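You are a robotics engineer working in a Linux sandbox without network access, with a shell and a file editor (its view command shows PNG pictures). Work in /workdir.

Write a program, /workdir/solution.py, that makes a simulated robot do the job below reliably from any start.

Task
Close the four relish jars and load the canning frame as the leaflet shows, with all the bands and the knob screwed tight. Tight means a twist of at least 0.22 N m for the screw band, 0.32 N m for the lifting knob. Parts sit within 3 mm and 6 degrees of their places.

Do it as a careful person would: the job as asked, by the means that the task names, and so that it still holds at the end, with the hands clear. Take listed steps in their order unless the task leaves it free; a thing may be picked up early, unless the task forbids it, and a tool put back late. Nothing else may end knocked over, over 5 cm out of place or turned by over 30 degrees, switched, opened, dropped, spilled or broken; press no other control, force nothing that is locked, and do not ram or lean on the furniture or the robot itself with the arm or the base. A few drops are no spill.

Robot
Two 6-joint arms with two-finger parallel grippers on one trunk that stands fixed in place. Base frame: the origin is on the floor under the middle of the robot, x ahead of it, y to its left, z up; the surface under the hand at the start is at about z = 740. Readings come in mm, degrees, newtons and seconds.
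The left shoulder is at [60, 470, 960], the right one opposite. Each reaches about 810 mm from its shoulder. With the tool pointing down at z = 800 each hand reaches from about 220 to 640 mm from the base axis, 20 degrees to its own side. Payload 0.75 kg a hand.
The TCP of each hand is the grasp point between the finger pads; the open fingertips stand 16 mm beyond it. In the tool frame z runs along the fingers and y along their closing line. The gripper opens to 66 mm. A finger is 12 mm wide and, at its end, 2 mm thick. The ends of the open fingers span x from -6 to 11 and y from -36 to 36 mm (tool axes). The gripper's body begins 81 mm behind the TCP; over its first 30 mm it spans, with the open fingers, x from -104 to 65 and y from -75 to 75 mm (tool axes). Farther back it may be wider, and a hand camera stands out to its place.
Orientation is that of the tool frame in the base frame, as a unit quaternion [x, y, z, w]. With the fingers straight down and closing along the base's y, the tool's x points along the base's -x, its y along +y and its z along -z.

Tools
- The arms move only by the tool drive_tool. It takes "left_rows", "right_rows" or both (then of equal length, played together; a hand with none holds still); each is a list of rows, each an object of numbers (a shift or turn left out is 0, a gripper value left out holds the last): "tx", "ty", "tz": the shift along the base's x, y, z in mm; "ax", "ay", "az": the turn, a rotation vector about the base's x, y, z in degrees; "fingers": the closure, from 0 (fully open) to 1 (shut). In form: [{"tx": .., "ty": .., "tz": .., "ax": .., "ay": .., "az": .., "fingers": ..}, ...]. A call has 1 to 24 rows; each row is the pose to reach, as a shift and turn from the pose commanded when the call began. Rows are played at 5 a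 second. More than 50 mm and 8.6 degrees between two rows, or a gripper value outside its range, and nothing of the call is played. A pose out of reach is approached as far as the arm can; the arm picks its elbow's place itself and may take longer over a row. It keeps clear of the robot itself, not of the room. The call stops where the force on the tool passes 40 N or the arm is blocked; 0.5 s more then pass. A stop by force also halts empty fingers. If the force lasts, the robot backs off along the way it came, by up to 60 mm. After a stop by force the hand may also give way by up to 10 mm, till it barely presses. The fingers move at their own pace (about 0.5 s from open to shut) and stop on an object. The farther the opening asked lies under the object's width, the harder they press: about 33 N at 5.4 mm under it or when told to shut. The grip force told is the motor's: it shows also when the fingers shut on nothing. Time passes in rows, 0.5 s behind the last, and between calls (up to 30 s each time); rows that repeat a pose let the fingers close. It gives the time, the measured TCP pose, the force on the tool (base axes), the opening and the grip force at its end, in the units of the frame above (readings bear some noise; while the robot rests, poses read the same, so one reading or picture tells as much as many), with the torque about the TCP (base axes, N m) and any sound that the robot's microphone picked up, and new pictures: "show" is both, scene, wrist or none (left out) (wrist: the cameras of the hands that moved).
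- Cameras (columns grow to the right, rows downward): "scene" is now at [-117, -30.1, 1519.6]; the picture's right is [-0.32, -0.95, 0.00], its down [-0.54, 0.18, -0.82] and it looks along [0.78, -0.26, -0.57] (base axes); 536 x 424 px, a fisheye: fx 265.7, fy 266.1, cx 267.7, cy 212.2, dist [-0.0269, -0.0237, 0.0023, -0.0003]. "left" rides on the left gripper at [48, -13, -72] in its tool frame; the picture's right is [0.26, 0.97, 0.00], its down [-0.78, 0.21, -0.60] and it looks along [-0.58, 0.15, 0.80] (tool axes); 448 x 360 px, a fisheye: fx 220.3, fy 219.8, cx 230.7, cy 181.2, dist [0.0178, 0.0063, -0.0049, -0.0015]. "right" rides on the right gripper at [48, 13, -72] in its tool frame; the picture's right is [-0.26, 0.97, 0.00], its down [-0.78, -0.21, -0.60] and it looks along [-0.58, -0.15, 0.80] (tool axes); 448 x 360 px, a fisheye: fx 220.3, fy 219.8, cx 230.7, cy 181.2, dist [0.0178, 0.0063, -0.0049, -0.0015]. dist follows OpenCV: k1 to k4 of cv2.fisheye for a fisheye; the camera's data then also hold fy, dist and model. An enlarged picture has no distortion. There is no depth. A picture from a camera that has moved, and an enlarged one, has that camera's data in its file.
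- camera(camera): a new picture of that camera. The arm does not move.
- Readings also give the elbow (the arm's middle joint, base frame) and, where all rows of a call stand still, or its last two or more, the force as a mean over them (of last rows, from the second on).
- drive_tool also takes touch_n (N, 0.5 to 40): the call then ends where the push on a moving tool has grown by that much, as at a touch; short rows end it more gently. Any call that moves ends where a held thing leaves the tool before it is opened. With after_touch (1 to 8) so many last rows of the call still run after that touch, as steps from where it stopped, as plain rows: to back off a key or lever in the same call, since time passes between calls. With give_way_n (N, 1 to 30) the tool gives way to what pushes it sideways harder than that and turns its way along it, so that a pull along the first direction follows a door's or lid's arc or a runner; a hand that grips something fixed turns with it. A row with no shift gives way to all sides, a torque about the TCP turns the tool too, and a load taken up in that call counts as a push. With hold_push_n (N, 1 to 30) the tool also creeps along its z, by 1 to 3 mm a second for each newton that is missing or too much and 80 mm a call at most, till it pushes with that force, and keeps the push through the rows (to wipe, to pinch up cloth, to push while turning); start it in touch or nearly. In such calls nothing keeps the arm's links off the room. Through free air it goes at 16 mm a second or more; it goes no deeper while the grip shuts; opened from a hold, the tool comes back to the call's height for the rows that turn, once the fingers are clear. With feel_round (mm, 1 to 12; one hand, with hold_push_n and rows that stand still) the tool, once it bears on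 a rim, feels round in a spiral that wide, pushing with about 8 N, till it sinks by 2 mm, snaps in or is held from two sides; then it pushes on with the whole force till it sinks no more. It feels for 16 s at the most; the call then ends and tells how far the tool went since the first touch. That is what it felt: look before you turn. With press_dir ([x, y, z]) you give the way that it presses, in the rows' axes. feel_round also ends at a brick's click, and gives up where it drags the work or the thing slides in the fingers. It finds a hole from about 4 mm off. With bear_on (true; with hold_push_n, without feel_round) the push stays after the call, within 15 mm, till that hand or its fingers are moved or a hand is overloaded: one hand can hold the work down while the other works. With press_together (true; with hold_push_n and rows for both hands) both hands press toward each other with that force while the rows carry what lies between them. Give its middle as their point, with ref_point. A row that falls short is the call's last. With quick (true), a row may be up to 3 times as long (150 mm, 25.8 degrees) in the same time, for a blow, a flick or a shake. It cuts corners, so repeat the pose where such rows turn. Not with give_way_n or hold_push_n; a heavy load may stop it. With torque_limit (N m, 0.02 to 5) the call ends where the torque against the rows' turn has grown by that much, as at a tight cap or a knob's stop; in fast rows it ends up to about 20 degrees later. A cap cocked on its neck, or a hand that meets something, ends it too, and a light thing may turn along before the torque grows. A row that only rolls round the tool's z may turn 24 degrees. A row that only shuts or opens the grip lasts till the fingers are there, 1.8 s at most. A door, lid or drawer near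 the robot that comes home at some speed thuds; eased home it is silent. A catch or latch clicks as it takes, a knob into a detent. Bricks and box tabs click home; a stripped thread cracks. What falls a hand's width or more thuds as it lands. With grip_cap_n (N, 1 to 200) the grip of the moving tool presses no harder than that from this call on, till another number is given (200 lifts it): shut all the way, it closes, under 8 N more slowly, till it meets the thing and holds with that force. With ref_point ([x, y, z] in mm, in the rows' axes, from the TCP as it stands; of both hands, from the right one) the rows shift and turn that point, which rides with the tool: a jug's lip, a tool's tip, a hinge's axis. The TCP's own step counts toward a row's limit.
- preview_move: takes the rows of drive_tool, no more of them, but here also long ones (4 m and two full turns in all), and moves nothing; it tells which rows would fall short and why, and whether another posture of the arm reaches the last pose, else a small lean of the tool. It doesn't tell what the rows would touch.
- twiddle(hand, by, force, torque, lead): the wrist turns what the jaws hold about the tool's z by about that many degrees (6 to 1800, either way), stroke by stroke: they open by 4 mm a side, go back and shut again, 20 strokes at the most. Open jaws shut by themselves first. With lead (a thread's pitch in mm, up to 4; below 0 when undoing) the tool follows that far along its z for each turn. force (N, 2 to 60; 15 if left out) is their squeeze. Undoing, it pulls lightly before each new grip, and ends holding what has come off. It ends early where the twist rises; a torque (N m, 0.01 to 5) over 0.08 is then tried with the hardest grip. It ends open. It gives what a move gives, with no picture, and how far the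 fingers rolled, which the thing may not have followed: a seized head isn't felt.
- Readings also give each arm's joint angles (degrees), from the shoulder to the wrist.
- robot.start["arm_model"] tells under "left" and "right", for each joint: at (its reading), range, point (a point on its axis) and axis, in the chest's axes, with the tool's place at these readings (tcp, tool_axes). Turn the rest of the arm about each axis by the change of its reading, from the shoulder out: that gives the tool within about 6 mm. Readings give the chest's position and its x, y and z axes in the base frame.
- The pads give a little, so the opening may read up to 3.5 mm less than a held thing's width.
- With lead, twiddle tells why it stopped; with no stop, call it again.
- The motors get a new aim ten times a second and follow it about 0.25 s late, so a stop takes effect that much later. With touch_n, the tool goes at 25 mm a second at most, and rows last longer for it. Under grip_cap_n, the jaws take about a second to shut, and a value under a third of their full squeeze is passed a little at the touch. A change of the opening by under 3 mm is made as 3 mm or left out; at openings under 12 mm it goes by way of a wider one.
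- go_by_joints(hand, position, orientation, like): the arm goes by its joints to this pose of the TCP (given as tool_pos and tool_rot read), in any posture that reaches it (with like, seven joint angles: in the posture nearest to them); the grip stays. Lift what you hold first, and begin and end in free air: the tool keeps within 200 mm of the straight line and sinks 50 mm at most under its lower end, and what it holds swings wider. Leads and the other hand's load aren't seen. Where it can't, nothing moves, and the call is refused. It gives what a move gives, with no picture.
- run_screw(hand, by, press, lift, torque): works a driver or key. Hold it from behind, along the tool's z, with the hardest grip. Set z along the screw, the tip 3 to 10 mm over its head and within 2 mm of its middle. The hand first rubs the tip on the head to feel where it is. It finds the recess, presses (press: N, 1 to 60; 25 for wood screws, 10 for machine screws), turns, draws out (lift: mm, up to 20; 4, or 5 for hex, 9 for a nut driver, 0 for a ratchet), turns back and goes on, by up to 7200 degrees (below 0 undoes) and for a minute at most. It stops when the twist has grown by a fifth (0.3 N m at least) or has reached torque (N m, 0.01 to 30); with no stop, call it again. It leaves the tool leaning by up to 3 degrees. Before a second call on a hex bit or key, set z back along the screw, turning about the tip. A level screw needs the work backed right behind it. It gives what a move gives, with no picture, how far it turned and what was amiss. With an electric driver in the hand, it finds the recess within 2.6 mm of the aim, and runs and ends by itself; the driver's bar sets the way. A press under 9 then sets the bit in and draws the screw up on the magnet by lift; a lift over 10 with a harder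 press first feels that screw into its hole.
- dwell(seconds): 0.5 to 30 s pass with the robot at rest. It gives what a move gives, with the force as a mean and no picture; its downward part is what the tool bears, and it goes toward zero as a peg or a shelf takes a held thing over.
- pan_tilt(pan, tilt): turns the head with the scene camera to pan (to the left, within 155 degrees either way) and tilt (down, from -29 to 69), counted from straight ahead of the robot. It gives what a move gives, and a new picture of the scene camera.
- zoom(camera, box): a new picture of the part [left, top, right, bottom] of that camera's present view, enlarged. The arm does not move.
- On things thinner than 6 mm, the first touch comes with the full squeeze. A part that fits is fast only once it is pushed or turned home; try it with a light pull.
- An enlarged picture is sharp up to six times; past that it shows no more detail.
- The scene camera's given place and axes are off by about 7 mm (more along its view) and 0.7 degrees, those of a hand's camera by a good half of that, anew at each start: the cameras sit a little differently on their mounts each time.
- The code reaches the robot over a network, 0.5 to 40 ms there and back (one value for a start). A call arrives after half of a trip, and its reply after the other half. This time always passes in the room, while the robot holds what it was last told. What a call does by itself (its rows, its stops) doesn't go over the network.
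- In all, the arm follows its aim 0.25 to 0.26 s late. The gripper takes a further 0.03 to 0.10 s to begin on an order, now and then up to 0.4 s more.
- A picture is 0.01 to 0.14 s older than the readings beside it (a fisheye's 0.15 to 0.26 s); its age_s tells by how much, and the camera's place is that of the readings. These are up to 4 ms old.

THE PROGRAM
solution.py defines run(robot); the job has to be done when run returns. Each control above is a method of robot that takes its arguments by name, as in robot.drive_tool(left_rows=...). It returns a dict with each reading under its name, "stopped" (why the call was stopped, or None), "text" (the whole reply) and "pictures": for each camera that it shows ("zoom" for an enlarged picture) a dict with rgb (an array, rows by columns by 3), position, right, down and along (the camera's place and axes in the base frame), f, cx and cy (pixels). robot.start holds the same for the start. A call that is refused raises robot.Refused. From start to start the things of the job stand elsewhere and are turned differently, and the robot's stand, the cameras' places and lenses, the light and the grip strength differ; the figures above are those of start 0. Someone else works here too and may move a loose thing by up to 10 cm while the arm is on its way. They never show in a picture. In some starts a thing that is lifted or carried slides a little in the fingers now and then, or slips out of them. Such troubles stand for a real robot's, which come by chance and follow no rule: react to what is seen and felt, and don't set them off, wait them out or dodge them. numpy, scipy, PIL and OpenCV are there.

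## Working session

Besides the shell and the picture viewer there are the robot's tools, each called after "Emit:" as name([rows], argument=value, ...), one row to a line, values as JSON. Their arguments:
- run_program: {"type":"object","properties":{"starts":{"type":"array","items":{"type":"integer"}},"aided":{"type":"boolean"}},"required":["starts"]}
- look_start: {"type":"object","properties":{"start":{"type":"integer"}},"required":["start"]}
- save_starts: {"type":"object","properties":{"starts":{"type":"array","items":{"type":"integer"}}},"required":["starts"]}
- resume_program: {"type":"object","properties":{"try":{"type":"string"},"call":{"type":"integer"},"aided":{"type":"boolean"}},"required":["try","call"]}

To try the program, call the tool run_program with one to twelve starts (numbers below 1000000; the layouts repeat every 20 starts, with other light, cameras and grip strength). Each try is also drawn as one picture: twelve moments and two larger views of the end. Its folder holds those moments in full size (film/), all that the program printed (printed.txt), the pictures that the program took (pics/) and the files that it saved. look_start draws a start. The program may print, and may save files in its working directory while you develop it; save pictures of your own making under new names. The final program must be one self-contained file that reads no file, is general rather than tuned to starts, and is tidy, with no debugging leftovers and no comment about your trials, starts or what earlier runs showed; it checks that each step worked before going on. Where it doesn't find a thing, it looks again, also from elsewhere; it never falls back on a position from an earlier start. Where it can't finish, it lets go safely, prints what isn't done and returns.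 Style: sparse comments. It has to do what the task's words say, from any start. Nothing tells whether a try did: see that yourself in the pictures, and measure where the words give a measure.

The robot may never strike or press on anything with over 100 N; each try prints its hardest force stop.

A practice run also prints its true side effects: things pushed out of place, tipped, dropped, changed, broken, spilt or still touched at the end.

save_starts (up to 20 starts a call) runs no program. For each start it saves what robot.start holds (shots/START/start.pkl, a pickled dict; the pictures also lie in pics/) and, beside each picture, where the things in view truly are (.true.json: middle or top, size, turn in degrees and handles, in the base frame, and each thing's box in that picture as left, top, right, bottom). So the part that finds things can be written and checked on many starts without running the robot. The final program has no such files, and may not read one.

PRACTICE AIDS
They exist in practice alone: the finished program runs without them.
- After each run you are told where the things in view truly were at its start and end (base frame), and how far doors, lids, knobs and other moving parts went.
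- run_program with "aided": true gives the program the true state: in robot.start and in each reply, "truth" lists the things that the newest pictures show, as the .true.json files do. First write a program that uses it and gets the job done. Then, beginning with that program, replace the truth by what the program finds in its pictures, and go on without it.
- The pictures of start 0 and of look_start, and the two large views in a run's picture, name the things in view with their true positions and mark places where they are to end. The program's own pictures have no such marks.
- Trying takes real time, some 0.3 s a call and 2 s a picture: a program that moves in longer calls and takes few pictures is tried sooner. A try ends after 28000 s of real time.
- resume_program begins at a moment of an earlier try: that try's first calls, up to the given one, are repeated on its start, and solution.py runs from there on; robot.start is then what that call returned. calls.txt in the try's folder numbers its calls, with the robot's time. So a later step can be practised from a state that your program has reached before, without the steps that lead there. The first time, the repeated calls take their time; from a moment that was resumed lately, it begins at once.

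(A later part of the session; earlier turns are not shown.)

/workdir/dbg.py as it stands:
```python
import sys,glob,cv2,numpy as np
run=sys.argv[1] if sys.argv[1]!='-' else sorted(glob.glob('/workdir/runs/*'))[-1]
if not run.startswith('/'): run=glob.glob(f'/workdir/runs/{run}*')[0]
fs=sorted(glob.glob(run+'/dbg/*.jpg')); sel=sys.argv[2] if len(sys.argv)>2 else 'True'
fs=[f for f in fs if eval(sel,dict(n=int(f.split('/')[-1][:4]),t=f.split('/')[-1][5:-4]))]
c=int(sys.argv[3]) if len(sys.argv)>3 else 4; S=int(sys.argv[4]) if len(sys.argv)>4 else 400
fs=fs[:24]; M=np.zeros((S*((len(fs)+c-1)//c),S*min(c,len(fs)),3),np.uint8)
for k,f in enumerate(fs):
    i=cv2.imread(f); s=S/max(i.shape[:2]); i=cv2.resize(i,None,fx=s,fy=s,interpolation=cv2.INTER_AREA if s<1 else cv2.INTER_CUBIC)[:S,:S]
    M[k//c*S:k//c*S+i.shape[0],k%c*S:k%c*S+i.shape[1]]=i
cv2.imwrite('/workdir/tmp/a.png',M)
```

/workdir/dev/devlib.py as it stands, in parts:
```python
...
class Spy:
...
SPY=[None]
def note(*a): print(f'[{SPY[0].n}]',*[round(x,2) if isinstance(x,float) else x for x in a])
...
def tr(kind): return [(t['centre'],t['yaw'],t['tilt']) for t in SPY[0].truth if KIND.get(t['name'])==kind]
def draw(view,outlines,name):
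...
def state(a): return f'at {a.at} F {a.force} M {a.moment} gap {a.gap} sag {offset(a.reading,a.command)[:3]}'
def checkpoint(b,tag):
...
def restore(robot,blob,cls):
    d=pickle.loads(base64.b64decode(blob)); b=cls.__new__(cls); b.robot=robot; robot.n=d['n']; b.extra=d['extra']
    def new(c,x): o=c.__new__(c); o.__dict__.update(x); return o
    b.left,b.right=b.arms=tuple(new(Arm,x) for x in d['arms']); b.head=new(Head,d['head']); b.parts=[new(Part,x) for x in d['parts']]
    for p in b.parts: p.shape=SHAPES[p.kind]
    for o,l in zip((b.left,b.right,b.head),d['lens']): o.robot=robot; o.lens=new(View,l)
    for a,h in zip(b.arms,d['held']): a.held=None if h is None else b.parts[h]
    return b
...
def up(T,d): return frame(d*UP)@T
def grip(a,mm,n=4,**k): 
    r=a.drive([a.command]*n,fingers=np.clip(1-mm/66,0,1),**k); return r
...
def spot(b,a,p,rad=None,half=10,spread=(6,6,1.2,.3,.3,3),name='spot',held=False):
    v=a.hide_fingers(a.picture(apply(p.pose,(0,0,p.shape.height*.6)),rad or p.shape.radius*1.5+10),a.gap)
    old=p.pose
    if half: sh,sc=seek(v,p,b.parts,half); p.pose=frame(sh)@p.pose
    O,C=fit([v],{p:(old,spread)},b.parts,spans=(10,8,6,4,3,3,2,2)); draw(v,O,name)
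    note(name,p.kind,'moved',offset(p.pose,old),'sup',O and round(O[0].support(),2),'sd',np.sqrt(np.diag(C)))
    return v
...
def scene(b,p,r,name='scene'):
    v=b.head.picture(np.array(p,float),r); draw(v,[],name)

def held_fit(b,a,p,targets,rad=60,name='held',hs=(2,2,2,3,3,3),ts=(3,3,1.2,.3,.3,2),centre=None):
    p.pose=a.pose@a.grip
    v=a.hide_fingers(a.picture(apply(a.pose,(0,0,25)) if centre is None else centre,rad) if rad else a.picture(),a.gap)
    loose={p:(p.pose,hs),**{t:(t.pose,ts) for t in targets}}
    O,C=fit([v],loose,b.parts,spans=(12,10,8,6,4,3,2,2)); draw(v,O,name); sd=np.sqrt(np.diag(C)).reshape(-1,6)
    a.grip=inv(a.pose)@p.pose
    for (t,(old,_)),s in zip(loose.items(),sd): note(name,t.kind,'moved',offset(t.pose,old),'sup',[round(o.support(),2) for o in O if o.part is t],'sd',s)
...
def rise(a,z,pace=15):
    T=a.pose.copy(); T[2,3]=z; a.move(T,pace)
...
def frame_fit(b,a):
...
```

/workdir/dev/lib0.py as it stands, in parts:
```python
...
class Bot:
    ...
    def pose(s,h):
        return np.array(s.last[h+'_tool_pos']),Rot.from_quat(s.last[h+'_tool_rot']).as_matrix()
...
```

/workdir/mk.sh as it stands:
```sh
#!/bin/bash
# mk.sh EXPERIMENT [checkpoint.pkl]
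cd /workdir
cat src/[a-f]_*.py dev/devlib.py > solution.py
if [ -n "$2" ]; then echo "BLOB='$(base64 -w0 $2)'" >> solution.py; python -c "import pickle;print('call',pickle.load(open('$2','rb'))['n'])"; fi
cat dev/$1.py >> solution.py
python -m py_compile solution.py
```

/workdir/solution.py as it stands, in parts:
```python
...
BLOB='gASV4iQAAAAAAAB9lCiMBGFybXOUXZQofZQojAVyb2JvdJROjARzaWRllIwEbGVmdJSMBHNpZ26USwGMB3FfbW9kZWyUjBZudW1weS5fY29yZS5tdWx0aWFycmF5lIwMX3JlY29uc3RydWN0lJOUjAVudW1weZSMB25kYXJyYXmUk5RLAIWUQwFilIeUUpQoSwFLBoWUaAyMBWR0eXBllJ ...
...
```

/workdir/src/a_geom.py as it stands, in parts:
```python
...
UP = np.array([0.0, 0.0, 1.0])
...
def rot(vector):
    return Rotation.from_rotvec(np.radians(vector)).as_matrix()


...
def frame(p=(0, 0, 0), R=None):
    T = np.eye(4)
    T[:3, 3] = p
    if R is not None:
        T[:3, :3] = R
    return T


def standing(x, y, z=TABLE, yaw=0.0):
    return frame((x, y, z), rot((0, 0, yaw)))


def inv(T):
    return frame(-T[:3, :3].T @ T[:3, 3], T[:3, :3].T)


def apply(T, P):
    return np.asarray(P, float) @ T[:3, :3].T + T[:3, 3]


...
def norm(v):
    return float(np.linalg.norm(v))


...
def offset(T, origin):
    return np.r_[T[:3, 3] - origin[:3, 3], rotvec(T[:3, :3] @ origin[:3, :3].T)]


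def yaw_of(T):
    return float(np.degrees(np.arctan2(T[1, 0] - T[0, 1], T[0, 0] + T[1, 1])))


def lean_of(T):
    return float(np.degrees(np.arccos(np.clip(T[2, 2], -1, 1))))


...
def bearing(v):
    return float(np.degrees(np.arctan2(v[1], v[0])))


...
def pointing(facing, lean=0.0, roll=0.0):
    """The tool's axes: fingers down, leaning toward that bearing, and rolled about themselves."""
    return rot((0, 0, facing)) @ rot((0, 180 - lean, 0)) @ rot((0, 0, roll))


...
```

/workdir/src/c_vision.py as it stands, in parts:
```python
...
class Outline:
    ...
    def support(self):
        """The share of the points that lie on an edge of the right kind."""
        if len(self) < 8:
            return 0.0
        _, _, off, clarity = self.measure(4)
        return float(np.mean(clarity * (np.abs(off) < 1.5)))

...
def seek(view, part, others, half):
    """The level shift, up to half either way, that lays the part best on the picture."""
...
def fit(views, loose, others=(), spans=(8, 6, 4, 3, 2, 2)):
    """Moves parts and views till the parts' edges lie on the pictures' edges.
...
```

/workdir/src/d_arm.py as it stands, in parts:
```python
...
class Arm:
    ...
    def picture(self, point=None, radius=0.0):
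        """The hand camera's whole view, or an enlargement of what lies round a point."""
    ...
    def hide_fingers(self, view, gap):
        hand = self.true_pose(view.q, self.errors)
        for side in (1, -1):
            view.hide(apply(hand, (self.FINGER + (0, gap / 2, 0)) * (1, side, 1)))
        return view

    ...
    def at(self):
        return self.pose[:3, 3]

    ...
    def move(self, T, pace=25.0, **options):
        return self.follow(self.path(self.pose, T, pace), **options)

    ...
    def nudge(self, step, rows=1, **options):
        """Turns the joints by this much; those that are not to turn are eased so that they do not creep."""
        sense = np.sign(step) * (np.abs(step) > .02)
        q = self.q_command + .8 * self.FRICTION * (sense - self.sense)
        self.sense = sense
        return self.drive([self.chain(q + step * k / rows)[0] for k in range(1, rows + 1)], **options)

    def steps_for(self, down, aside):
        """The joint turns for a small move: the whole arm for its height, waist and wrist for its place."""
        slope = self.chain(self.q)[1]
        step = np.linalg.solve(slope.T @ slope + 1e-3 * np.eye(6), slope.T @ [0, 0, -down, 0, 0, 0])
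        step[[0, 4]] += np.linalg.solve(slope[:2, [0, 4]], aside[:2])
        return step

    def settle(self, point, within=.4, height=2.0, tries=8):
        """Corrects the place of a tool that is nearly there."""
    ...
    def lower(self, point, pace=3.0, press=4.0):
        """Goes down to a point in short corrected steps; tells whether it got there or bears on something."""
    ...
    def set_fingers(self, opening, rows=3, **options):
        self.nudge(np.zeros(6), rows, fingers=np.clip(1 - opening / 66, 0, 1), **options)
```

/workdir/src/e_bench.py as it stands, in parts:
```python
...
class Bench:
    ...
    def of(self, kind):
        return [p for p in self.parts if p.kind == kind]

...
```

Emit:
resume_program(try="021_start2", call=202)

```text
start 2: the program ran to its end; ended at 341 s after 59 calls; force stops 0; side effects: none; picture: runs/026_start2/film.png
truly, at the start (base frame, mm): canning frame base middle [556.0, -20.0, 799.0], turned -95.0 degrees; jar spacer plate middle [578.0, 177.0, 765.0], turned -83.0 degrees; corn relish jar middle [726.0, 340.0, 778.0], turned 140.0 degrees; sealing ring middle [430.0, 224.0, 742.0], turned -100.0 degrees; jar lid middle [406.0, -493.0, 746.0], turned -99.0 degrees; corn relish jar middle [494.0, 443.0, 778.0], turned 149.0 degrees; sealing ring middle [425.0, 87.0, 750.0], turned -90.0 degrees; jar lid middle [526.0, -505.0, 746.0], turned 17.0 degrees; corn relish jar middle [603.0, 322.0, 778.0], turned -8.0 degrees; sealing ring middle [425.0, 9.0, 750.0], turned -90.0 degrees; jar lid middle [439.0, -377.0, 746.0], turned 67.0 degrees; corn relish jar middle [417.0, 334.0, 778.0], turned -170.0 degrees; sealing ring middle [423.0, -65.0, 750.0], turned -84.0 degrees;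 jar lid middle [490.0, -254.0, 746.0], turned 4.0 degrees; hold-down cross middle [630.0, -230.0, 749.0], turned -90.0 degrees; screw band middle [403.0, -171.0, 749.0], turned -19.0 degrees
truly, at the end (base frame, mm): canning frame base middle [550.0, 172.0, 799.0], turned -96.0 degrees; jar spacer plate middle [549.0, 173.0, 771.0], turned -96.0 degrees; corn relish jar middle [586.0, 127.0, 784.0], turned 96.0 degrees; sealing ring middle [430.0, 224.0, 742.0], turned -100.0 degrees; jar lid middle [406.0, -493.0, 746.0], turned -99.0 degrees; corn relish jar middle [504.0, 135.0, 784.0], turned -168.0 degrees; sealing ring middle [425.0, 87.0, 750.0], turned -90.0 degrees; jar lid middle [526.0, -505.0, 746.0], turned 17.0 degrees; corn relish jar middle [596.0, 211.0, 784.0], turned -17.0 degrees; sealing ring middle [425.0, 9.0, 750.0], turned -90.0 degrees; jar lid middle [439.0, -377.0, 746.0], turned 67.0 degrees; corn relish jar middle [514.0, 218.0, 784.0], turned 156.0 degrees; sealing ring middle [423.0, -65.0, 750.0], turned -84.0 degrees; jar lid middle [490.0, -254.0, 746.0], turned 4.0 degrees; hold-down cross middle [630.0, -230.0, 749.0], turned -90.0 degrees; screw band middle [403.0, -171.0, 749.0], turned -19.0 degrees
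[205] moved [ 0.6  -0.1  17.67]
[207] settled [ 0.3  -0.1  17.47]
[208]   lower [-1.35  0.72 11.01] [-0.3  0.1  1.6] 0.0
[209]   lower [0.1  0.07 7.4 ] [ 0.9 -0.7  1.1] 0.0
[210]   lower [-0.16  0.11  3.78] [0.9 0.1 2. ] 0.0
[211]   lower [-0.44  0.22  0.96] [ 0.8 -0.6  1.5] 0.0
[212]   lower [-0.63  0.42 -1.06] [-0.2  0.5  1.9] 0.0
[212] True
[213] end [ 0.36  0.24 -1.17  0.18  0.23  0.01]
[214] dwell [ 0.86  0.05 -0.86]
[217] moved [-1.02 -0.04 18.83]
[223] settled [ 0.27 -0.22 20.52]
[224]   lower [-0.11  0.65 10.9 ] [ 0.6 -0.5  1.7] 0.0
[225]   lower [-0.46  0.73  5.69] [1.1 0.3 0.8] 0.0
[226]   lower [-0.55  1.03  1.98] [-1.8  1.5  1.9] 0.0
[227]   lower [ 1.08 -0.55  0.69] [ 0.8 -1.2  1.4] 0.0
[228]   lower [-0.32  0.93 -1.43] [-1.6  3.2  1.2] 0.0
[228] True
[229] end [-0.52  0.52 -1.42  0.13  0.14  0.02]
[230] dwell [-0.32  0.13 -0.82]
[233] moved [ 1.25  1.65 19.7 ]
[240] settled [ 0.07 -0.15 17.7 ]
[241]   lower [-0.57  0.2  10.29] [-2.5  0.3  0.6] 0.0
[242]   lower [-0.17 -0.29  8.28] [ 0.9 -0.1  1.5] 0.0
[243]   lower [-0.44  0.03  2.36] [-1.  -0.3  1.3] 1.1
[244]   lower [-0.33  0.04 -0.35] [-1.   0.6  1. ] 0.0
[244] True
[245] end [ 0.58 -0.64 -1.15  0.04  0.    0.04]
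[246] dwell [ 0.68 -0.53 -0.75]
[249] moved [-0.63 -0.43 19.29]
[253] settled [-0.09  0.38 15.77]
[254]   lower [-0.56 -0.62 13.28] [-1.   1.8  1.5] 0.0
[255]   lower [-0.2  -1.6   8.68] [-0.3  0.1  0.9] 2.6
[256]   lower [ 0.42 -1.29  6.58] [ 1.  -0.8  1.3] 1.0
[257]   lower [ 0.15 -0.4   2.46] [ 0.9 -0.8  1.1] 1.3
[258]   lower [-1.08  1.36 -4.37] [-1.8  2.   1.8] 0.0
[258] True
[259] end [-0.28  1.47 -4.18  0.51  0.1  -0.18]
[260] dwell [-0.28  1.08 -3.68]
```

```bash
cd /workdir; sed -i "/note('  lower'/d" src/d_arm.py; cat > dev/e12.py <<'E'
def run(robot):
    robot=SPY[0]=Spy(robot); b=restore(robot,BLOB,Bench); a=b.left
    near=lambda k,x,y: min(b.of(k),key=lambda p:norm(p.at[:2]-(x,y)))
    j=near('jar',514,218); r=near('ring',425,87)
    rise(a,930); R=pointing(0)
    G=lambda: frame(r.at-1*UP-R@(2.5,0,16),R)
    a.move(up(G(),110),30,fingers=1-56/66); a.move(up(G(),55),20); spot(b,a,r)
    a.move(up(G(),18),10); spot(b,a,r,half=0,spread=(2,2,1.2,.3,.3,2)); a.settle(up(G(),18)[:3,3],.6,5)
    note(a.lower(G()[:3,3])); note('at grasp',offset(a.pose,G()),state(a))
    a.grip=inv(a.pose)@r.pose; a.held=r
    a.set_fingers(0,8,grip_cap_n=2); note(state(a),robot.last['left_finger_force']); a.grip[1,3]=0
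    draw(a.picture(apply(a.pose,(0,0,12)),45),[],'shut')
    a.move(up(a.pose,30),8); note(state(a),robot.last['left_finger_force'])
    held_fit(b,a,r,[],45,centre=apply(a.pose,(0,0,12))); note(a.grip[:3,3]); scene(b,a.at,70)
    checkpoint(b,'ring')
    for cap in (1,4,8):
        a.set_fingers(0,6,grip_cap_n=cap); note(state(a),robot.last['left_finger_force'])
        held_fit(b,a,r,[],45,centre=apply(a.pose,(0,0,12)))
E
./mk.sh e12 runs/021_start2/ck_jars.pkl
```

```text
call 202
```

Emit:
resume_program(try="021_start2", call=202)

```text
start 2: the program ran to its end; ended at 287 s after 24 calls; force stops 0; side effects: none; picture: runs/027_start2/film.png
truly, at the start (base frame, mm): canning frame base middle [556.0, -20.0, 799.0], turned -95.0 degrees; jar spacer plate middle [578.0, 177.0, 765.0], turned -83.0 degrees; corn relish jar middle [726.0, 340.0, 778.0], turned 140.0 degrees; sealing ring middle [430.0, 224.0, 742.0], turned -100.0 degrees; jar lid middle [406.0, -493.0, 746.0], turned -99.0 degrees; corn relish jar middle [494.0, 443.0, 778.0], turned 149.0 degrees; sealing ring middle [425.0, 87.0, 750.0], turned -90.0 degrees; jar lid middle [526.0, -505.0, 746.0], turned 17.0 degrees; corn relish jar middle [603.0, 322.0, 778.0], turned -8.0 degrees; sealing ring middle [425.0, 9.0, 750.0], turned -90.0 degrees; jar lid middle [439.0, -377.0, 746.0], turned 67.0 degrees; corn relish jar middle [417.0, 334.0, 778.0], turned -170.0 degrees; sealing ring middle [423.0, -65.0, 750.0], turned -84.0 degrees; jar lid middle [490.0, -254.0, 746.0], turned 4.0 degrees; hold-down cross middle [630.0, -230.0, 749.0], turned -90.0 degrees; screw band middle [403.0, -171.0, 749.0], turned -19.0 degrees
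truly, at the end (base frame, mm): canning frame base middle [550.0, 172.0, 799.0], turned -96.0 degrees; jar spacer plate middle [549.0, 173.0, 771.0], turned -96.0 degrees; corn relish jar middle [586.0, 127.0, 784.0], turned 96.0 degrees; sealing ring middle [430.0, 224.0, 742.0], turned -100.0 degrees; jar lid middle [406.0, -493.0, 746.0], turned -99.0 degrees; corn relish jar middle [504.0, 135.0, 784.0], turned -168.0 degrees; sealing ring middle [425.0, 93.0, 750.0], turned -88.0 degrees; jar lid middle [526.0, -505.0, 746.0], turned 17.0 degrees; corn relish jar middle [596.0, 211.0, 784.0], turned -17.0 degrees; sealing ring middle [425.0, 9.0, 750.0], turned -90.0 degrees; jar lid middle [439.0, -377.0, 746.0], turned 67.0 degrees; corn relish jar middle [514.0, 218.0, 784.0], turned 156.0 degrees; sealing ring middle [423.0, -65.0, 750.0], turned -84.0 degrees; jar lid middle [490.0, -254.0, 746.0], turned 4.0 degrees; hold-down cross middle [630.0, -230.0, 749.0], turned -90.0 degrees; screw band middle [403.0, -171.0, 749.0], turned -19.0 degrees
[206] spot ring moved [ 1.62  2.06 -1.2  -0.03 -0.04 -0.07] sup 0.98 sd [0.05 0.03 0.18 0.26 0.26 2.98]
[208] spot ring moved [ 0.09  0.5  -0.36 -0.04 -0.08 -0.07] sup 0.98 sd [0.05 0.04 0.15 0.25 0.25 1.99]
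[215] True
[215] at grasp [ 1.01  0.37  0.09  0.08 -0.23  0.21] at [428.94  91.   761.44] F [-1.6  1.6  0.8] M [-0.08 -0.03 -0.02] gap 55.7 sag [ 0.06  3.36 -3.72]
[216] at [428.53  91.19 761.44] F [-1.7  1.6 -0.4] M [-0.09 -0.06  0.  ] gap 28.6 sag [ -3.6    5.49 -12.3 ] 0.5
[218] at [429.25  90.08 792.04] F [ 3.9 -3.4 -1.8] M [0.04 0.09 0.04] gap 7.8 sag [ -6.69   6.65 -27.57] 0.0
[219] held ring moved [-2.58 -0.9  -0.41 -0.07 -0.09 -0.  ] sup [0.16] sd [0.29 0.5  1.91 2.83 2.42 3.  ]
[219] [ 6.15 -0.89 15.48]
[220] checkpoint ring
[221] at [429.76  89.89 792.54] F [ 1.5 -1.4 -1.4] M [-0.01  0.06  0.03] gap 0.0 sag [ -3.86   4.01 -17.06] 0.1
[222] held ring moved [-1.58  0.31 -0.81 -0.89 -1.07 -0.02] sup [0.19] sd [0.13 0.19 1.06 2.51 1.76 3.  ]
[223] at [429.76  89.99 792.64] F [ 1.3 -1.3 -0.2] M [0.03 0.05 0.01] gap 0.0 sag [ -3.86   4.11 -16.96] 0.1
[224] held ring moved [ 0.02 -0.14 -0.18 -0.87 -0.21 -0.02] sup [0.2] sd [0.12 0.18 0.96 2.42 1.74 3.  ]
[225] at [429.76  89.99 792.74] F [ 1.6 -0.8 -0.1] M [0.01 0.04 0.03] gap 0.0 sag [ -3.86   4.11 -16.86] 0.0
[226] held ring moved [ 0.33  0.83 -0.7  -0.35 -1.26  0.01] sup [0.18] sd [0.13 0.21 1.05 2.35 1.79 3.  ]
```

```bash
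cd /workdir; python dbg.py - "t!='spot'" 3 450
```

```text
(no output)
```

View /workdir/tmp/a.png

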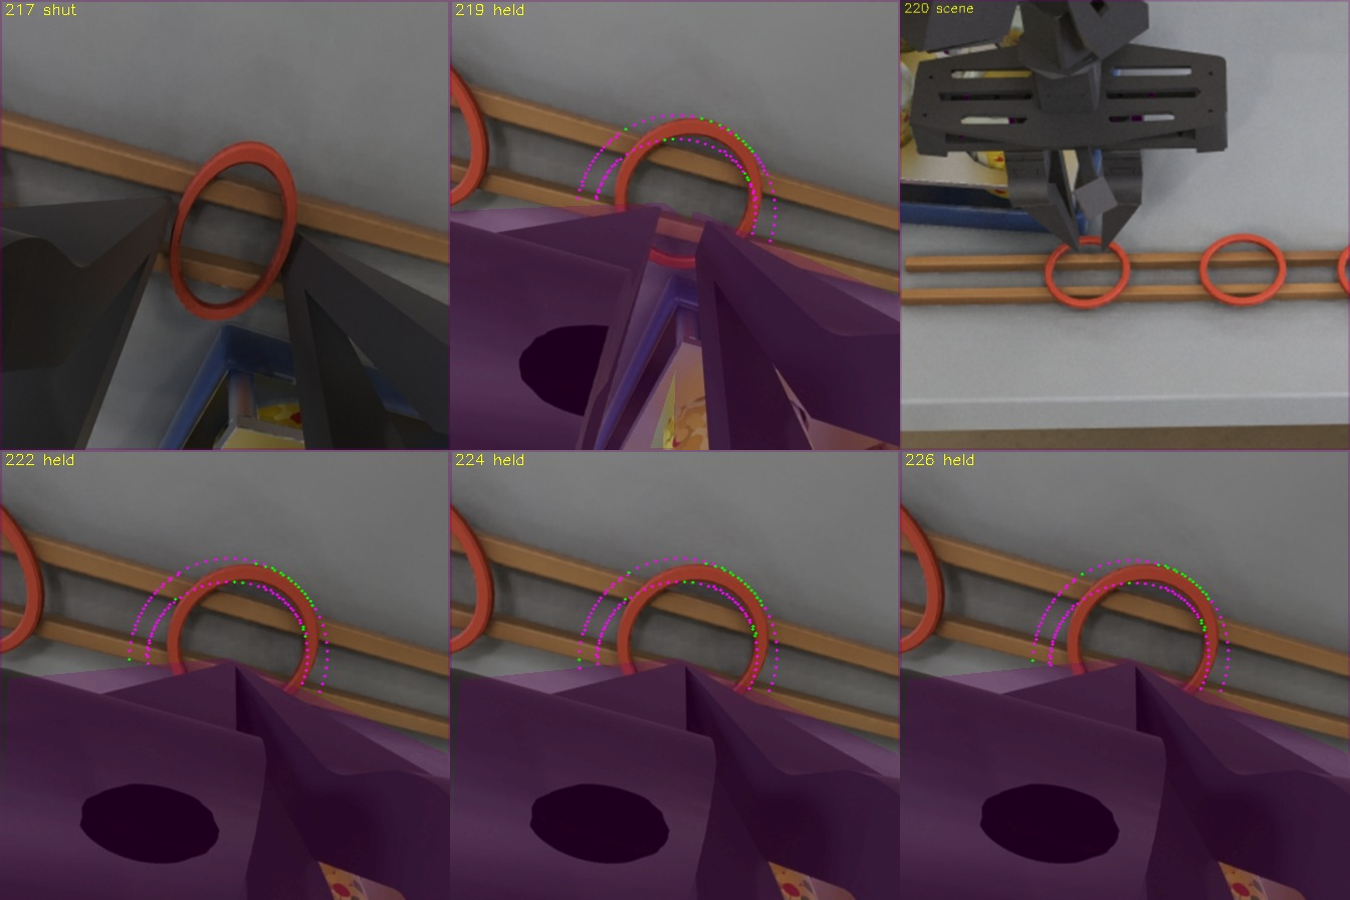

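```bash
cd /workdir
cat > dev/e12.py <<'E'
def run(robot):
    robot=SPY[0]=Spy(robot); b=restore(robot,BLOB,Bench); a=b.left
    near=lambda k,x,y: min(b.of(k),key=lambda p:norm(p.at[:2]-(x,y)))
    base=b.of('base')[0]
    for j,r,wall in ((near('jar',514,218),near('ring',425,87),0),(near('jar',504,135),near('ring',425,9),1)):
        rise(a,930); R=pointing(0)
        G=lambda: frame(r.at+(0,21.6*wall,-1+1.5*wall)-R@(2.5,0,16),R)
        a.move(up(G(),110),30,fingers=1-(56,24)[wall]/66,grip_cap_n=200); a.move(up(G(),55),20); spot(b,a,r)
        a.move(up(G(),18),10); spot(b,a,r,half=0,spread=(2,2,1.2,.3,.3,2)); a.settle(up(G(),18)[:3,3],.6,5)
        a.lower(G()[:3,3]); note('at grasp',offset(a.pose,G()))
        a.grip=inv(a.pose)@r.pose; a.held=r
        a.set_fingers((43,0)[wall],4); note(a.gap,robot.last['left_finger_force']); a.grip[1,3]=-21.6*wall
        a.move(up(a.pose,30),8); note(a.gap,robot.last['left_finger_force'])
        held_fit(b,a,r,[],45,centre=apply(a.pose,a.grip[:3,3])); note(a.grip[:3,3],lean_of(r.pose))
        rise(a,900); f=bearing(base.at-j.at)+(180 if wall else 0)*0; yaw=yaw_of(r.pose)+f
        def goal(z): 
            T=frame(R=pointing(f)); return frame(j.at+(71.4+z)*UP-(T@a.grip)[:3,3])@T
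        a.move(goal(65),25); held_fit(b,a,r,[j],50,centre=j.at+75*UP); a.move(goal(14),10); held_fit(b,a,r,[j],45,centre=j.at+75*UP)
        a.settle(goal(14)[:3,3],.4,5); ok=a.lower(goal(1)[:3,3],2); note(ok,offset(a.pose,goal(0)),a.force)
        draw(a.picture(j.at+75*UP,40),[],'down'); a.set_fingers((54,14)[wall]); r.pose=frame(j.at+71.4*UP); a.held=None
        a.move(up(a.pose,25),8); spot(b,a,r,40,0,(2,2,2,5,5,.1)); note(r.at-j.at,lean_of(r.pose)); scene(b,j.at+70*UP,70); note(tr('ring'))
    checkpoint(b,'rings')
E
./mk.sh e12 runs/021_start2/ck_jars.pkl
```

```text
call 202
```

Emit:
resume_program(try="021_start2", call=202, aided=true)

```text
start 2: the program ran to its end; ended at 327 s after 68 calls; force stops 0; side effects: none; picture: runs/028_start2/film.png
truly, at the start (base frame, mm): canning frame base middle [556.0, -20.0, 799.0], turned -95.0 degrees; jar spacer plate middle [578.0, 177.0, 765.0], turned -83.0 degrees; corn relish jar middle [726.0, 340.0, 778.0], turned 140.0 degrees; sealing ring middle [430.0, 224.0, 742.0], turned -100.0 degrees; jar lid middle [406.0, -493.0, 746.0], turned -99.0 degrees; corn relish jar middle [494.0, 443.0, 778.0], turned 149.0 degrees; sealing ring middle [425.0, 87.0, 750.0], turned -90.0 degrees; jar lid middle [526.0, -505.0, 746.0], turned 17.0 degrees; corn relish jar middle [603.0, 322.0, 778.0], turned -8.0 degrees; sealing ring middle [425.0, 9.0, 750.0], turned -90.0 degrees; jar lid middle [439.0, -377.0, 746.0], turned 67.0 degrees; corn relish jar middle [417.0, 334.0, 778.0], turned -170.0 degrees; sealing ring middle [423.0, -65.0, 750.0], turned -84.0 degrees; jar lid middle [490.0, -254.0, 746.0], turned 4.0 degrees; hold-down cross middle [630.0, -230.0, 749.0], turned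 -90.0 degrees; screw band middle [403.0, -171.0, 749.0], turned -19.0 degrees
truly, at the end (base frame, mm): canning frame base middle [552.0, 169.0, 799.0], turned -95.0 degrees; jar spacer plate middle [552.0, 169.0, 771.0], turned -94.0 degrees; corn relish jar middle [590.0, 125.0, 784.0], turned 98.0 degrees; sealing ring middle [430.0, 224.0, 742.0], turned -100.0 degrees; jar lid middle [406.0, -493.0, 746.0], turned -99.0 degrees; corn relish jar middle [510.0, 130.0, 784.0], turned -168.0 degrees; sealing ring middle [427.0, 90.0, 750.0], turned -90.0 degrees; jar lid middle [526.0, -505.0, 746.0], turned 17.0 degrees; corn relish jar middle [598.0, 209.0, 784.0], turned -16.0 degrees; sealing ring middle [507.0, 132.0, 822.0], turned -53.0 degrees; jar lid middle [439.0, -377.0, 746.0], turned 67.0 degrees; corn relish jar middle [514.0, 211.0, 784.0], turned 161.0 degrees; sealing ring middle [423.0, -65.0, 750.0], turned -84.0 degrees; jar lid middle [490.0, -254.0, 746.0], turned 4.0 degrees; hold-down cross middle [630.0, -230.0, 749.0], turned -90.0 degrees; screw band middle [403.0, -171.0, 749.0], turned -19.0 degrees
[206] spot ring moved [ 1.56  2.09 -0.92 -0.04 -0.04 -0.06] sup 0.99 sd [0.05 0.03 0.18 0.26 0.26 2.98]
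[208] spot ring moved [ 0.29  0.35 -0.54 -0.04 -0.06 -0.05] sup 0.98 sd [0.05 0.04 0.15 0.25 0.25 1.99]
[214] at grasp [ 0.71 -0.79  0.22 -0.38 -0.35  0.1 ]
[215] 43.1 1.4
[216] 42.6 0.1
[217] held ring moved [ 0.02 -0.53 -0.48 -0.39 -0.33 -0.01] sup [0.06] sd [0.29 0.17 0.91 1.9  2.43 3.  ]
[217] [ 3.29 -0.53 15.67] 1.05
[220] held ring moved [-0.13 -0.28  0.14 -0.17  0.04 -0.  ] sup [0.03] sd [0.19 0.32 1.53 2.56 2.47 3.  ]
[220] held jar moved [-0.4   0.25 -0.45  0.12  0.29  0.02] sup [0.84] sd [0.12 0.12 0.2  0.12 0.12 1.99]
[222] held ring moved [-0.73 -0.05 -2.86  2.    1.79  0.07] sup [0.09] sd [0.22 0.34 0.9  1.43 1.55 3.  ]
[222] held jar moved [-0.05  0.12  0.08  0.01 -0.05  0.03] sup [0.74] sd [0.12 0.15 0.13 0.14 0.13 1.99]
[230] True [ 0.54  0.65  0.42 -0.1  -0.1   0.16] [ 2.6 -1.1  4.9]
[234] spot ring moved [-1.24 -0.8  -0.37 -0.35 -2.28 -0.  ] sup 0.12 sd [0.2  0.45 1.6  3.36 2.7  0.1 ]
[234] [-1.24 -0.8  71.03] 2.31
[235] [([430.0, 224.0, 742.0], -100.0, 0), ([427.0, 90.0, 750.0], -90.0, 0), ([423.0, -65.0, 750.0], -84.0, 0)]
[239] spot ring moved [ 1.36  2.87 -0.65 -0.02 -0.04 -0.03] sup 0.96 sd [0.05 0.03 0.21 0.27 0.28 3.  ]
[241] spot ring moved [ 0.53  0.11 -0.27 -0.03 -0.04 -0.01] sup 0.99 sd [0.05 0.04 0.19 0.27 0.28 2.  ]
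[246] at grasp [-0.1   0.66 -1.24 -0.05 -0.19  0.09]
[247] 3.4 32.9
[248] 3.4 32.9
[249] held ring moved [ 0.04  1.12  0.7  -0.74 -1.21 -0.01] sup [0.95] sd [0.09 0.1  0.59 1.07 1.07 3.  ]
[249] [  2.46 -20.47  14.58] 0.57
[252] held ring moved [ 0.06  0.03  0.45 -0.42  0.53 -0.  ] sup [0.9] sd [0.08 0.05 0.41 0.91 0.59 3.  ]
[252] held jar moved [ 0.34 -0.16 -0.15  0.11 -0.11  0.12] sup [0.91] sd [0.19 0.17 0.2  0.16 0.17 1.99]
[254] held ring moved [-0.41  0.31 -0.12  0.07 -0.18  0.  ] sup [0.95] sd [0.1  0.06 0.47 1.07 0.71 3.  ]
[254] held jar moved [ 0.11 -0.05  0.37  0.   -0.02  0.  ] sup [0.75] sd [0.22 0.2  0.28 0.19 0.22 2.  ]
[265] False [ 0.54 -0.05  3.89 -0.29 -0.46  0.22] [-2.2  1.8 13.5]
[269] spot ring moved [-0.67 -0.89  0.55 -1.05  0.82 -0.  ] sup 0.13 sd [0.21 0.17 1.06 2.87 2.45 0.1 ]
[269] [-0.67 -0.89 71.95] 1.33
[270] [([430.0, 224.0, 742.0], -100.0, 0), ([427.0, 90.0, 750.0], -90.0, 0), ([507.0, 132.0, 822.0], -53.0, 7), ([423.0, -65.0, 750.0], -84.0, 0)]
[270] checkpoint rings
```

```bash
cd /workdir; python dbg.py - "True" 4 340
```

```text
(no output)
```

View /workdir/tmp/a.png

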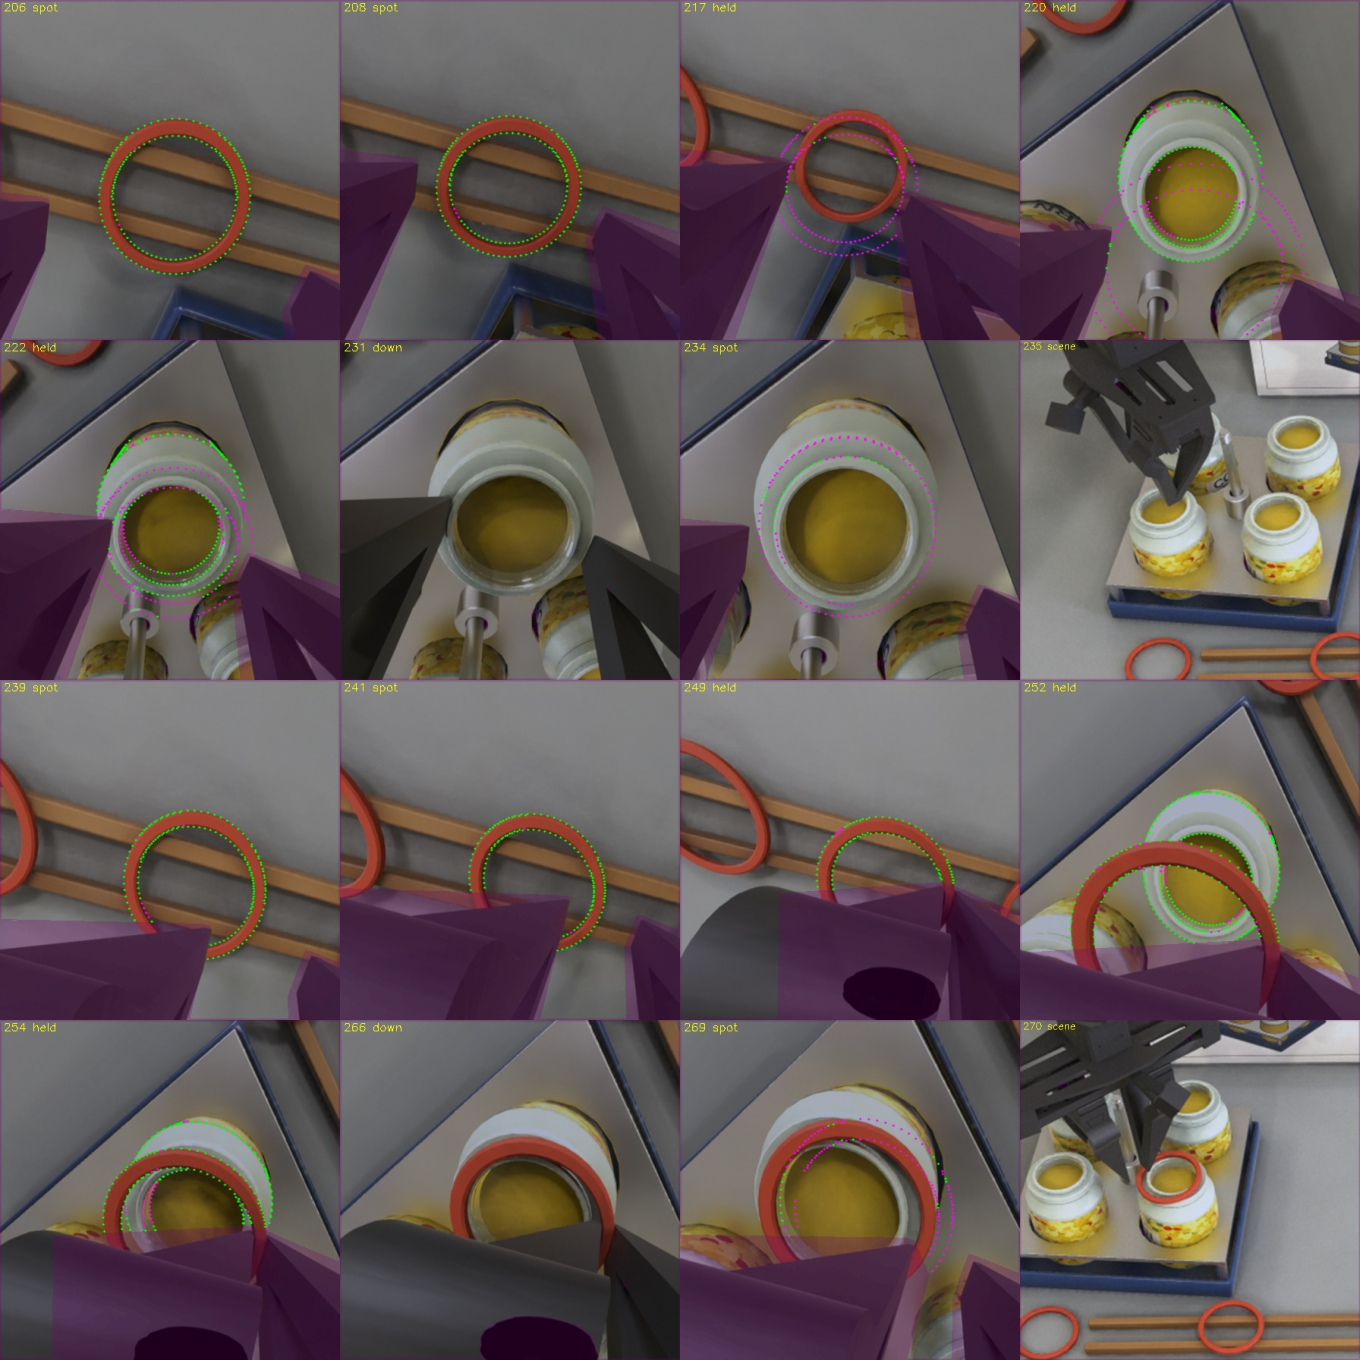

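```bash
cd /workdir
cat >> dev/devlib.py <<'E'
def near(b,k,x,y): return min(b.of(k),key=lambda p:norm(p.at[:2]-(x,y)))
def look_on(b,a,j,p,z,name='on',half=8):
    v=a.hide_fingers(a.picture(j.at+72*UP,42),a.gap)
    p.pose=frame(j.at+z*UP); oj=j.pose
    if half:
        sh,_=seek(v,j,b.parts,half); j.pose=frame(sh)@j.pose; p.pose=frame(j.at+(z+1)*UP); sh,_=seek(v,p,b.parts,6); p.pose=frame(sh)@p.pose
    O,C=fit([v],{j:(oj,(5,5,.7,.3,.3,.1)),p:(p.pose,(3,3,3,8,8,.1))},b.parts,spans=(10,8,6,4,3,3,2,2)); draw(v,O,name)
    note(name,p.kind,p.at-j.at-z*UP,p.pose[:2,2]*57.3,'jar',j.at-oj[:3,3],[round(o.support(),2) for o in O],np.sqrt(np.diag(C))[6:11])
E
cat > dev/e15.py <<'E'
def run(robot):
    robot=SPY[0]=Spy(robot); b=restore(robot,BLOB,Bench); a=b.left
    base=b.of('base')[0]; j=near(b,'jar',504,135); r=near(b,'ring',504,135); r1=near(b,'ring',514,218); r1.pose=standing(428,92,747)
    f=bearing(base.at-j.at)
    G=lambda z,f: frame(j.at+z*UP-pointing(f)@(2.5,0,16),pointing(f))
    a.move(G(110,f),20,fingers=0); look_on(b,a,j,r,71.4); frame_fit(b,a)
    for df in (0,):
        a.move(G(90,f+df),10,fingers=1-60/66); a.settle(G(90,f+df)[:3,3],.7,5); a.lower(G(68.5,f+df)[:3,3]); note(offset(a.pose,G(68.5,f+df)))
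        a.set_fingers(45,4); note(a.gap,robot.last['left_finger_force'],offset(a.pose,G(68.5,f+df))); a.set_fingers(62); a.move(G(100,f+df),10); look_on(b,a,j,r,71.4); scene(b,j.at+70*UP,70); note(tr('ring')[2])
    j=near(b,'jar',514,218); r=r1
    rise(a,930); R=pointing(0)
    G=lambda: frame(r.at+(0,-21.6,.5)-R@(2.5,0,16),R)
    a.move(up(G(),110),30,fingers=1-30/66); a.move(up(G(),55),20); spot(b,a,r)
    a.move(up(G(),18),10); spot(b,a,r,half=0,spread=(2,2,1.2,.3,.3,2)); a.settle(up(G(),18)[:3,3],.6,5)
    a.lower(G()[:3,3]); note('at grasp',offset(a.pose,G()))
    a.grip=inv(a.pose)@r.pose; a.held=r
    a.set_fingers(0,4); note(a.gap,robot.last['left_finger_force']); a.grip[1,3]=21.6
    a.move(up(a.pose,30),8); held_fit(b,a,r,[],45,centre=apply(a.pose,a.grip[:3,3])); note(a.grip[:3,3],lean_of(r.pose))
    rise(a,900); f=bearing(base.at-j.at)
    def goal(z,s):
        T=frame(R=pointing(f)@rot((10,0,0))); far=pointing(f)[:,1]; return frame(j.at+(75.3+z)*UP+s*far-(T@a.grip)[:3,3])@T
    a.move(goal(65,2),25); v=a.hide_fingers(a.picture(j.at+75*UP,50),a.gap); j.pose=frame(seek(v,j,b.parts,12)[0])@j.pose
    a.move(goal(14,2),10); held_fit(b,a,r,[j],45,centre=j.at+75*UP); note(r.pose[:3,2],pointing(f)[:,1])
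    a.settle(goal(14,2)[:3,3],.4,5); ok=a.lower(goal(0,2)[:3,3],2,2.5); note(ok,offset(a.pose,goal(0,2)),a.force)
    draw(a.picture(j.at+75*UP,40),[],'down'); a.nudge(a.steps_for(0,goal(0,-1.5)[:3,3]-a.at),2); note(offset(a.pose,goal(0,0)),a.force); draw(a.picture(j.at+75*UP,40),[],'hook')
    a.set_fingers(14); a.held=None
    a.move(up(a.pose,25),8); a.move(frame(j.at+105*UP-pointing(f)@(2.5,0,16),pointing(f)),10,fingers=0); look_on(b,a,j,r,71.4); scene(b,j.at+70*UP,70); note(tr('ring'))
    checkpoint(b,'rings')
E
./mk.sh e15 runs/028_start2/ck_rings.pkl
```

```text
call 270
```

Emit:
resume_program(try="028_start2", call=270, aided=true)

```text
start 2: the program ran to its end; ended at 371 s after 51 calls; force stops 0; side effects: none; picture: runs/029_start2/film.png
truly, at the start (base frame, mm): canning frame base middle [556.0, -20.0, 799.0], turned -95.0 degrees; jar spacer plate middle [578.0, 177.0, 765.0], turned -83.0 degrees; corn relish jar middle [726.0, 340.0, 778.0], turned 140.0 degrees; sealing ring middle [430.0, 224.0, 742.0], turned -100.0 degrees; jar lid middle [406.0, -493.0, 746.0], turned -99.0 degrees; corn relish jar middle [494.0, 443.0, 778.0], turned 149.0 degrees; sealing ring middle [425.0, 87.0, 750.0], turned -90.0 degrees; jar lid middle [526.0, -505.0, 746.0], turned 17.0 degrees; corn relish jar middle [603.0, 322.0, 778.0], turned -8.0 degrees; sealing ring middle [425.0, 9.0, 750.0], turned -90.0 degrees; jar lid middle [439.0, -377.0, 746.0], turned 67.0 degrees; corn relish jar middle [417.0, 334.0, 778.0], turned -170.0 degrees; sealing ring middle [423.0, -65.0, 750.0], turned -84.0 degrees; jar lid middle [490.0, -254.0, 746.0], turned 4.0 degrees; hold-down cross middle [630.0, -230.0, 749.0], turned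 -90.0 degrees; screw band middle [403.0, -171.0, 749.0], turned -19.0 degrees
truly, at the end (base frame, mm): canning frame base middle [552.0, 169.0, 799.0], turned -95.0 degrees; jar spacer plate middle [552.0, 169.0, 771.0], turned -94.0 degrees; corn relish jar middle [590.0, 125.0, 784.0], turned 98.0 degrees; sealing ring middle [430.0, 224.0, 742.0], turned -100.0 degrees; jar lid middle [406.0, -493.0, 746.0], turned -99.0 degrees; corn relish jar middle [510.0, 130.0, 784.0], turned -173.0 degrees; sealing ring middle [513.0, 212.0, 821.0], turned -141.0 degrees; jar lid middle [526.0, -505.0, 746.0], turned 17.0 degrees; corn relish jar middle [598.0, 209.0, 784.0], turned -15.0 degrees; sealing ring middle [492.0, 151.0, 796.0], turned -13.0 degrees; jar lid middle [439.0, -377.0, 746.0], turned 67.0 degrees; corn relish jar middle [513.0, 211.0, 784.0], turned 161.0 degrees; jar lid middle [490.0, -254.0, 746.0], turned 4.0 degrees; hold-down cross middle [630.0, -230.0, 749.0], turned -90.0 degrees; screw band middle [403.0, -171.0, 749.0], turned -19.0 degrees; screw band middle [583.0, -341.0, 749.0], turned -93.0 degrees
[272] on ring [-1.74  1.85  2.44] [-3.75  4.34] jar [ 5.29 -5.88 -0.15] [0.81, 0.96] [0.04 0.04 0.17 0.43 0.41]
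[273] frame [ 0.96 -3.4  -0.15  0.    0.    1.69] [-0.81 -0.01 -4.29  0.06  0.19 -0.24] [0.82, 0.91]
[280] [-0.39  0.99  0.09  0.25  0.05  0.18]
[281] 49.8 16.7 [-0.39  0.79 -0.22  0.29 -0.06  0.22]
[284] on ring [-5.62  1.58  1.16] [-7.61  4.79] jar [-2.85  4.93  0.16] [0.79, 0.11] [0.14 0.19 0.53 1.3  1.36]
[285] ([492.0, 151.0, 796.0], -13.0, 84)
[289] spot ring moved [-0.91  0.89 -0.68  0.06 -0.09  0.  ] sup 0.99 sd [0.05 0.05 0.19 0.26 0.26 3.  ]
[291] spot ring moved [ 0.53  0.14  0.98  0.05 -0.04  0.  ] sup 0.98 sd [0.05 0.06 0.18 0.26 0.26 2.  ]
[297] at grasp [ 0.14 -1.04 -0.79 -0.05 -0.18  0.01]
[298] 3.4 32.7
[300] held ring moved [-0.41  1.16  0.23  2.28  0.61  0.01] sup [0.99] sd [0.12 0.32 0.76 0.8  1.07 3.  ]
[300] [ 3.09 22.76 15.44] 1.93
[305] held ring moved [ 0.01 -0.08  0.    0.16 -0.13 -0.01] sup [0.97] sd [0.21 0.06 0.76 1.08 0.68 2.98]
[305] held jar moved [ 1.13  0.29 -0.26  0.03  0.08 -0.05] sup [0.66] sd [0.22 0.16 0.35 0.16 0.23 1.99]
[305] [0.11 0.07 0.99] [0.79 0.62 0.  ]
[313] True [-0.73  0.4  -0.14 -0.05 -0.1   0.14] [ 2.4 -1.3  2.1]
[315] [-0.89  0.91 -0.16  0.34  0.2  -0.11] [0.  2.1 0.1]
[320] on ring [0.33 0.   1.75] [1.25 1.96] jar [-1.17  0.82  0.22] [0.8, 0.83] [0.05 0.04 0.17 0.46 0.47]
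[321] [([430.0, 224.0, 742.0], -100.0, 0), ([513.0, 212.0, 821.0], -141.0, 3), ([492.0, 151.0, 796.0], -13.0, 84)]
[321] checkpoint rings
```

```bash
cd /workdir; python dbg.py - "t not in ('spot','frame')" 3 400
```

```text
(no output)
```

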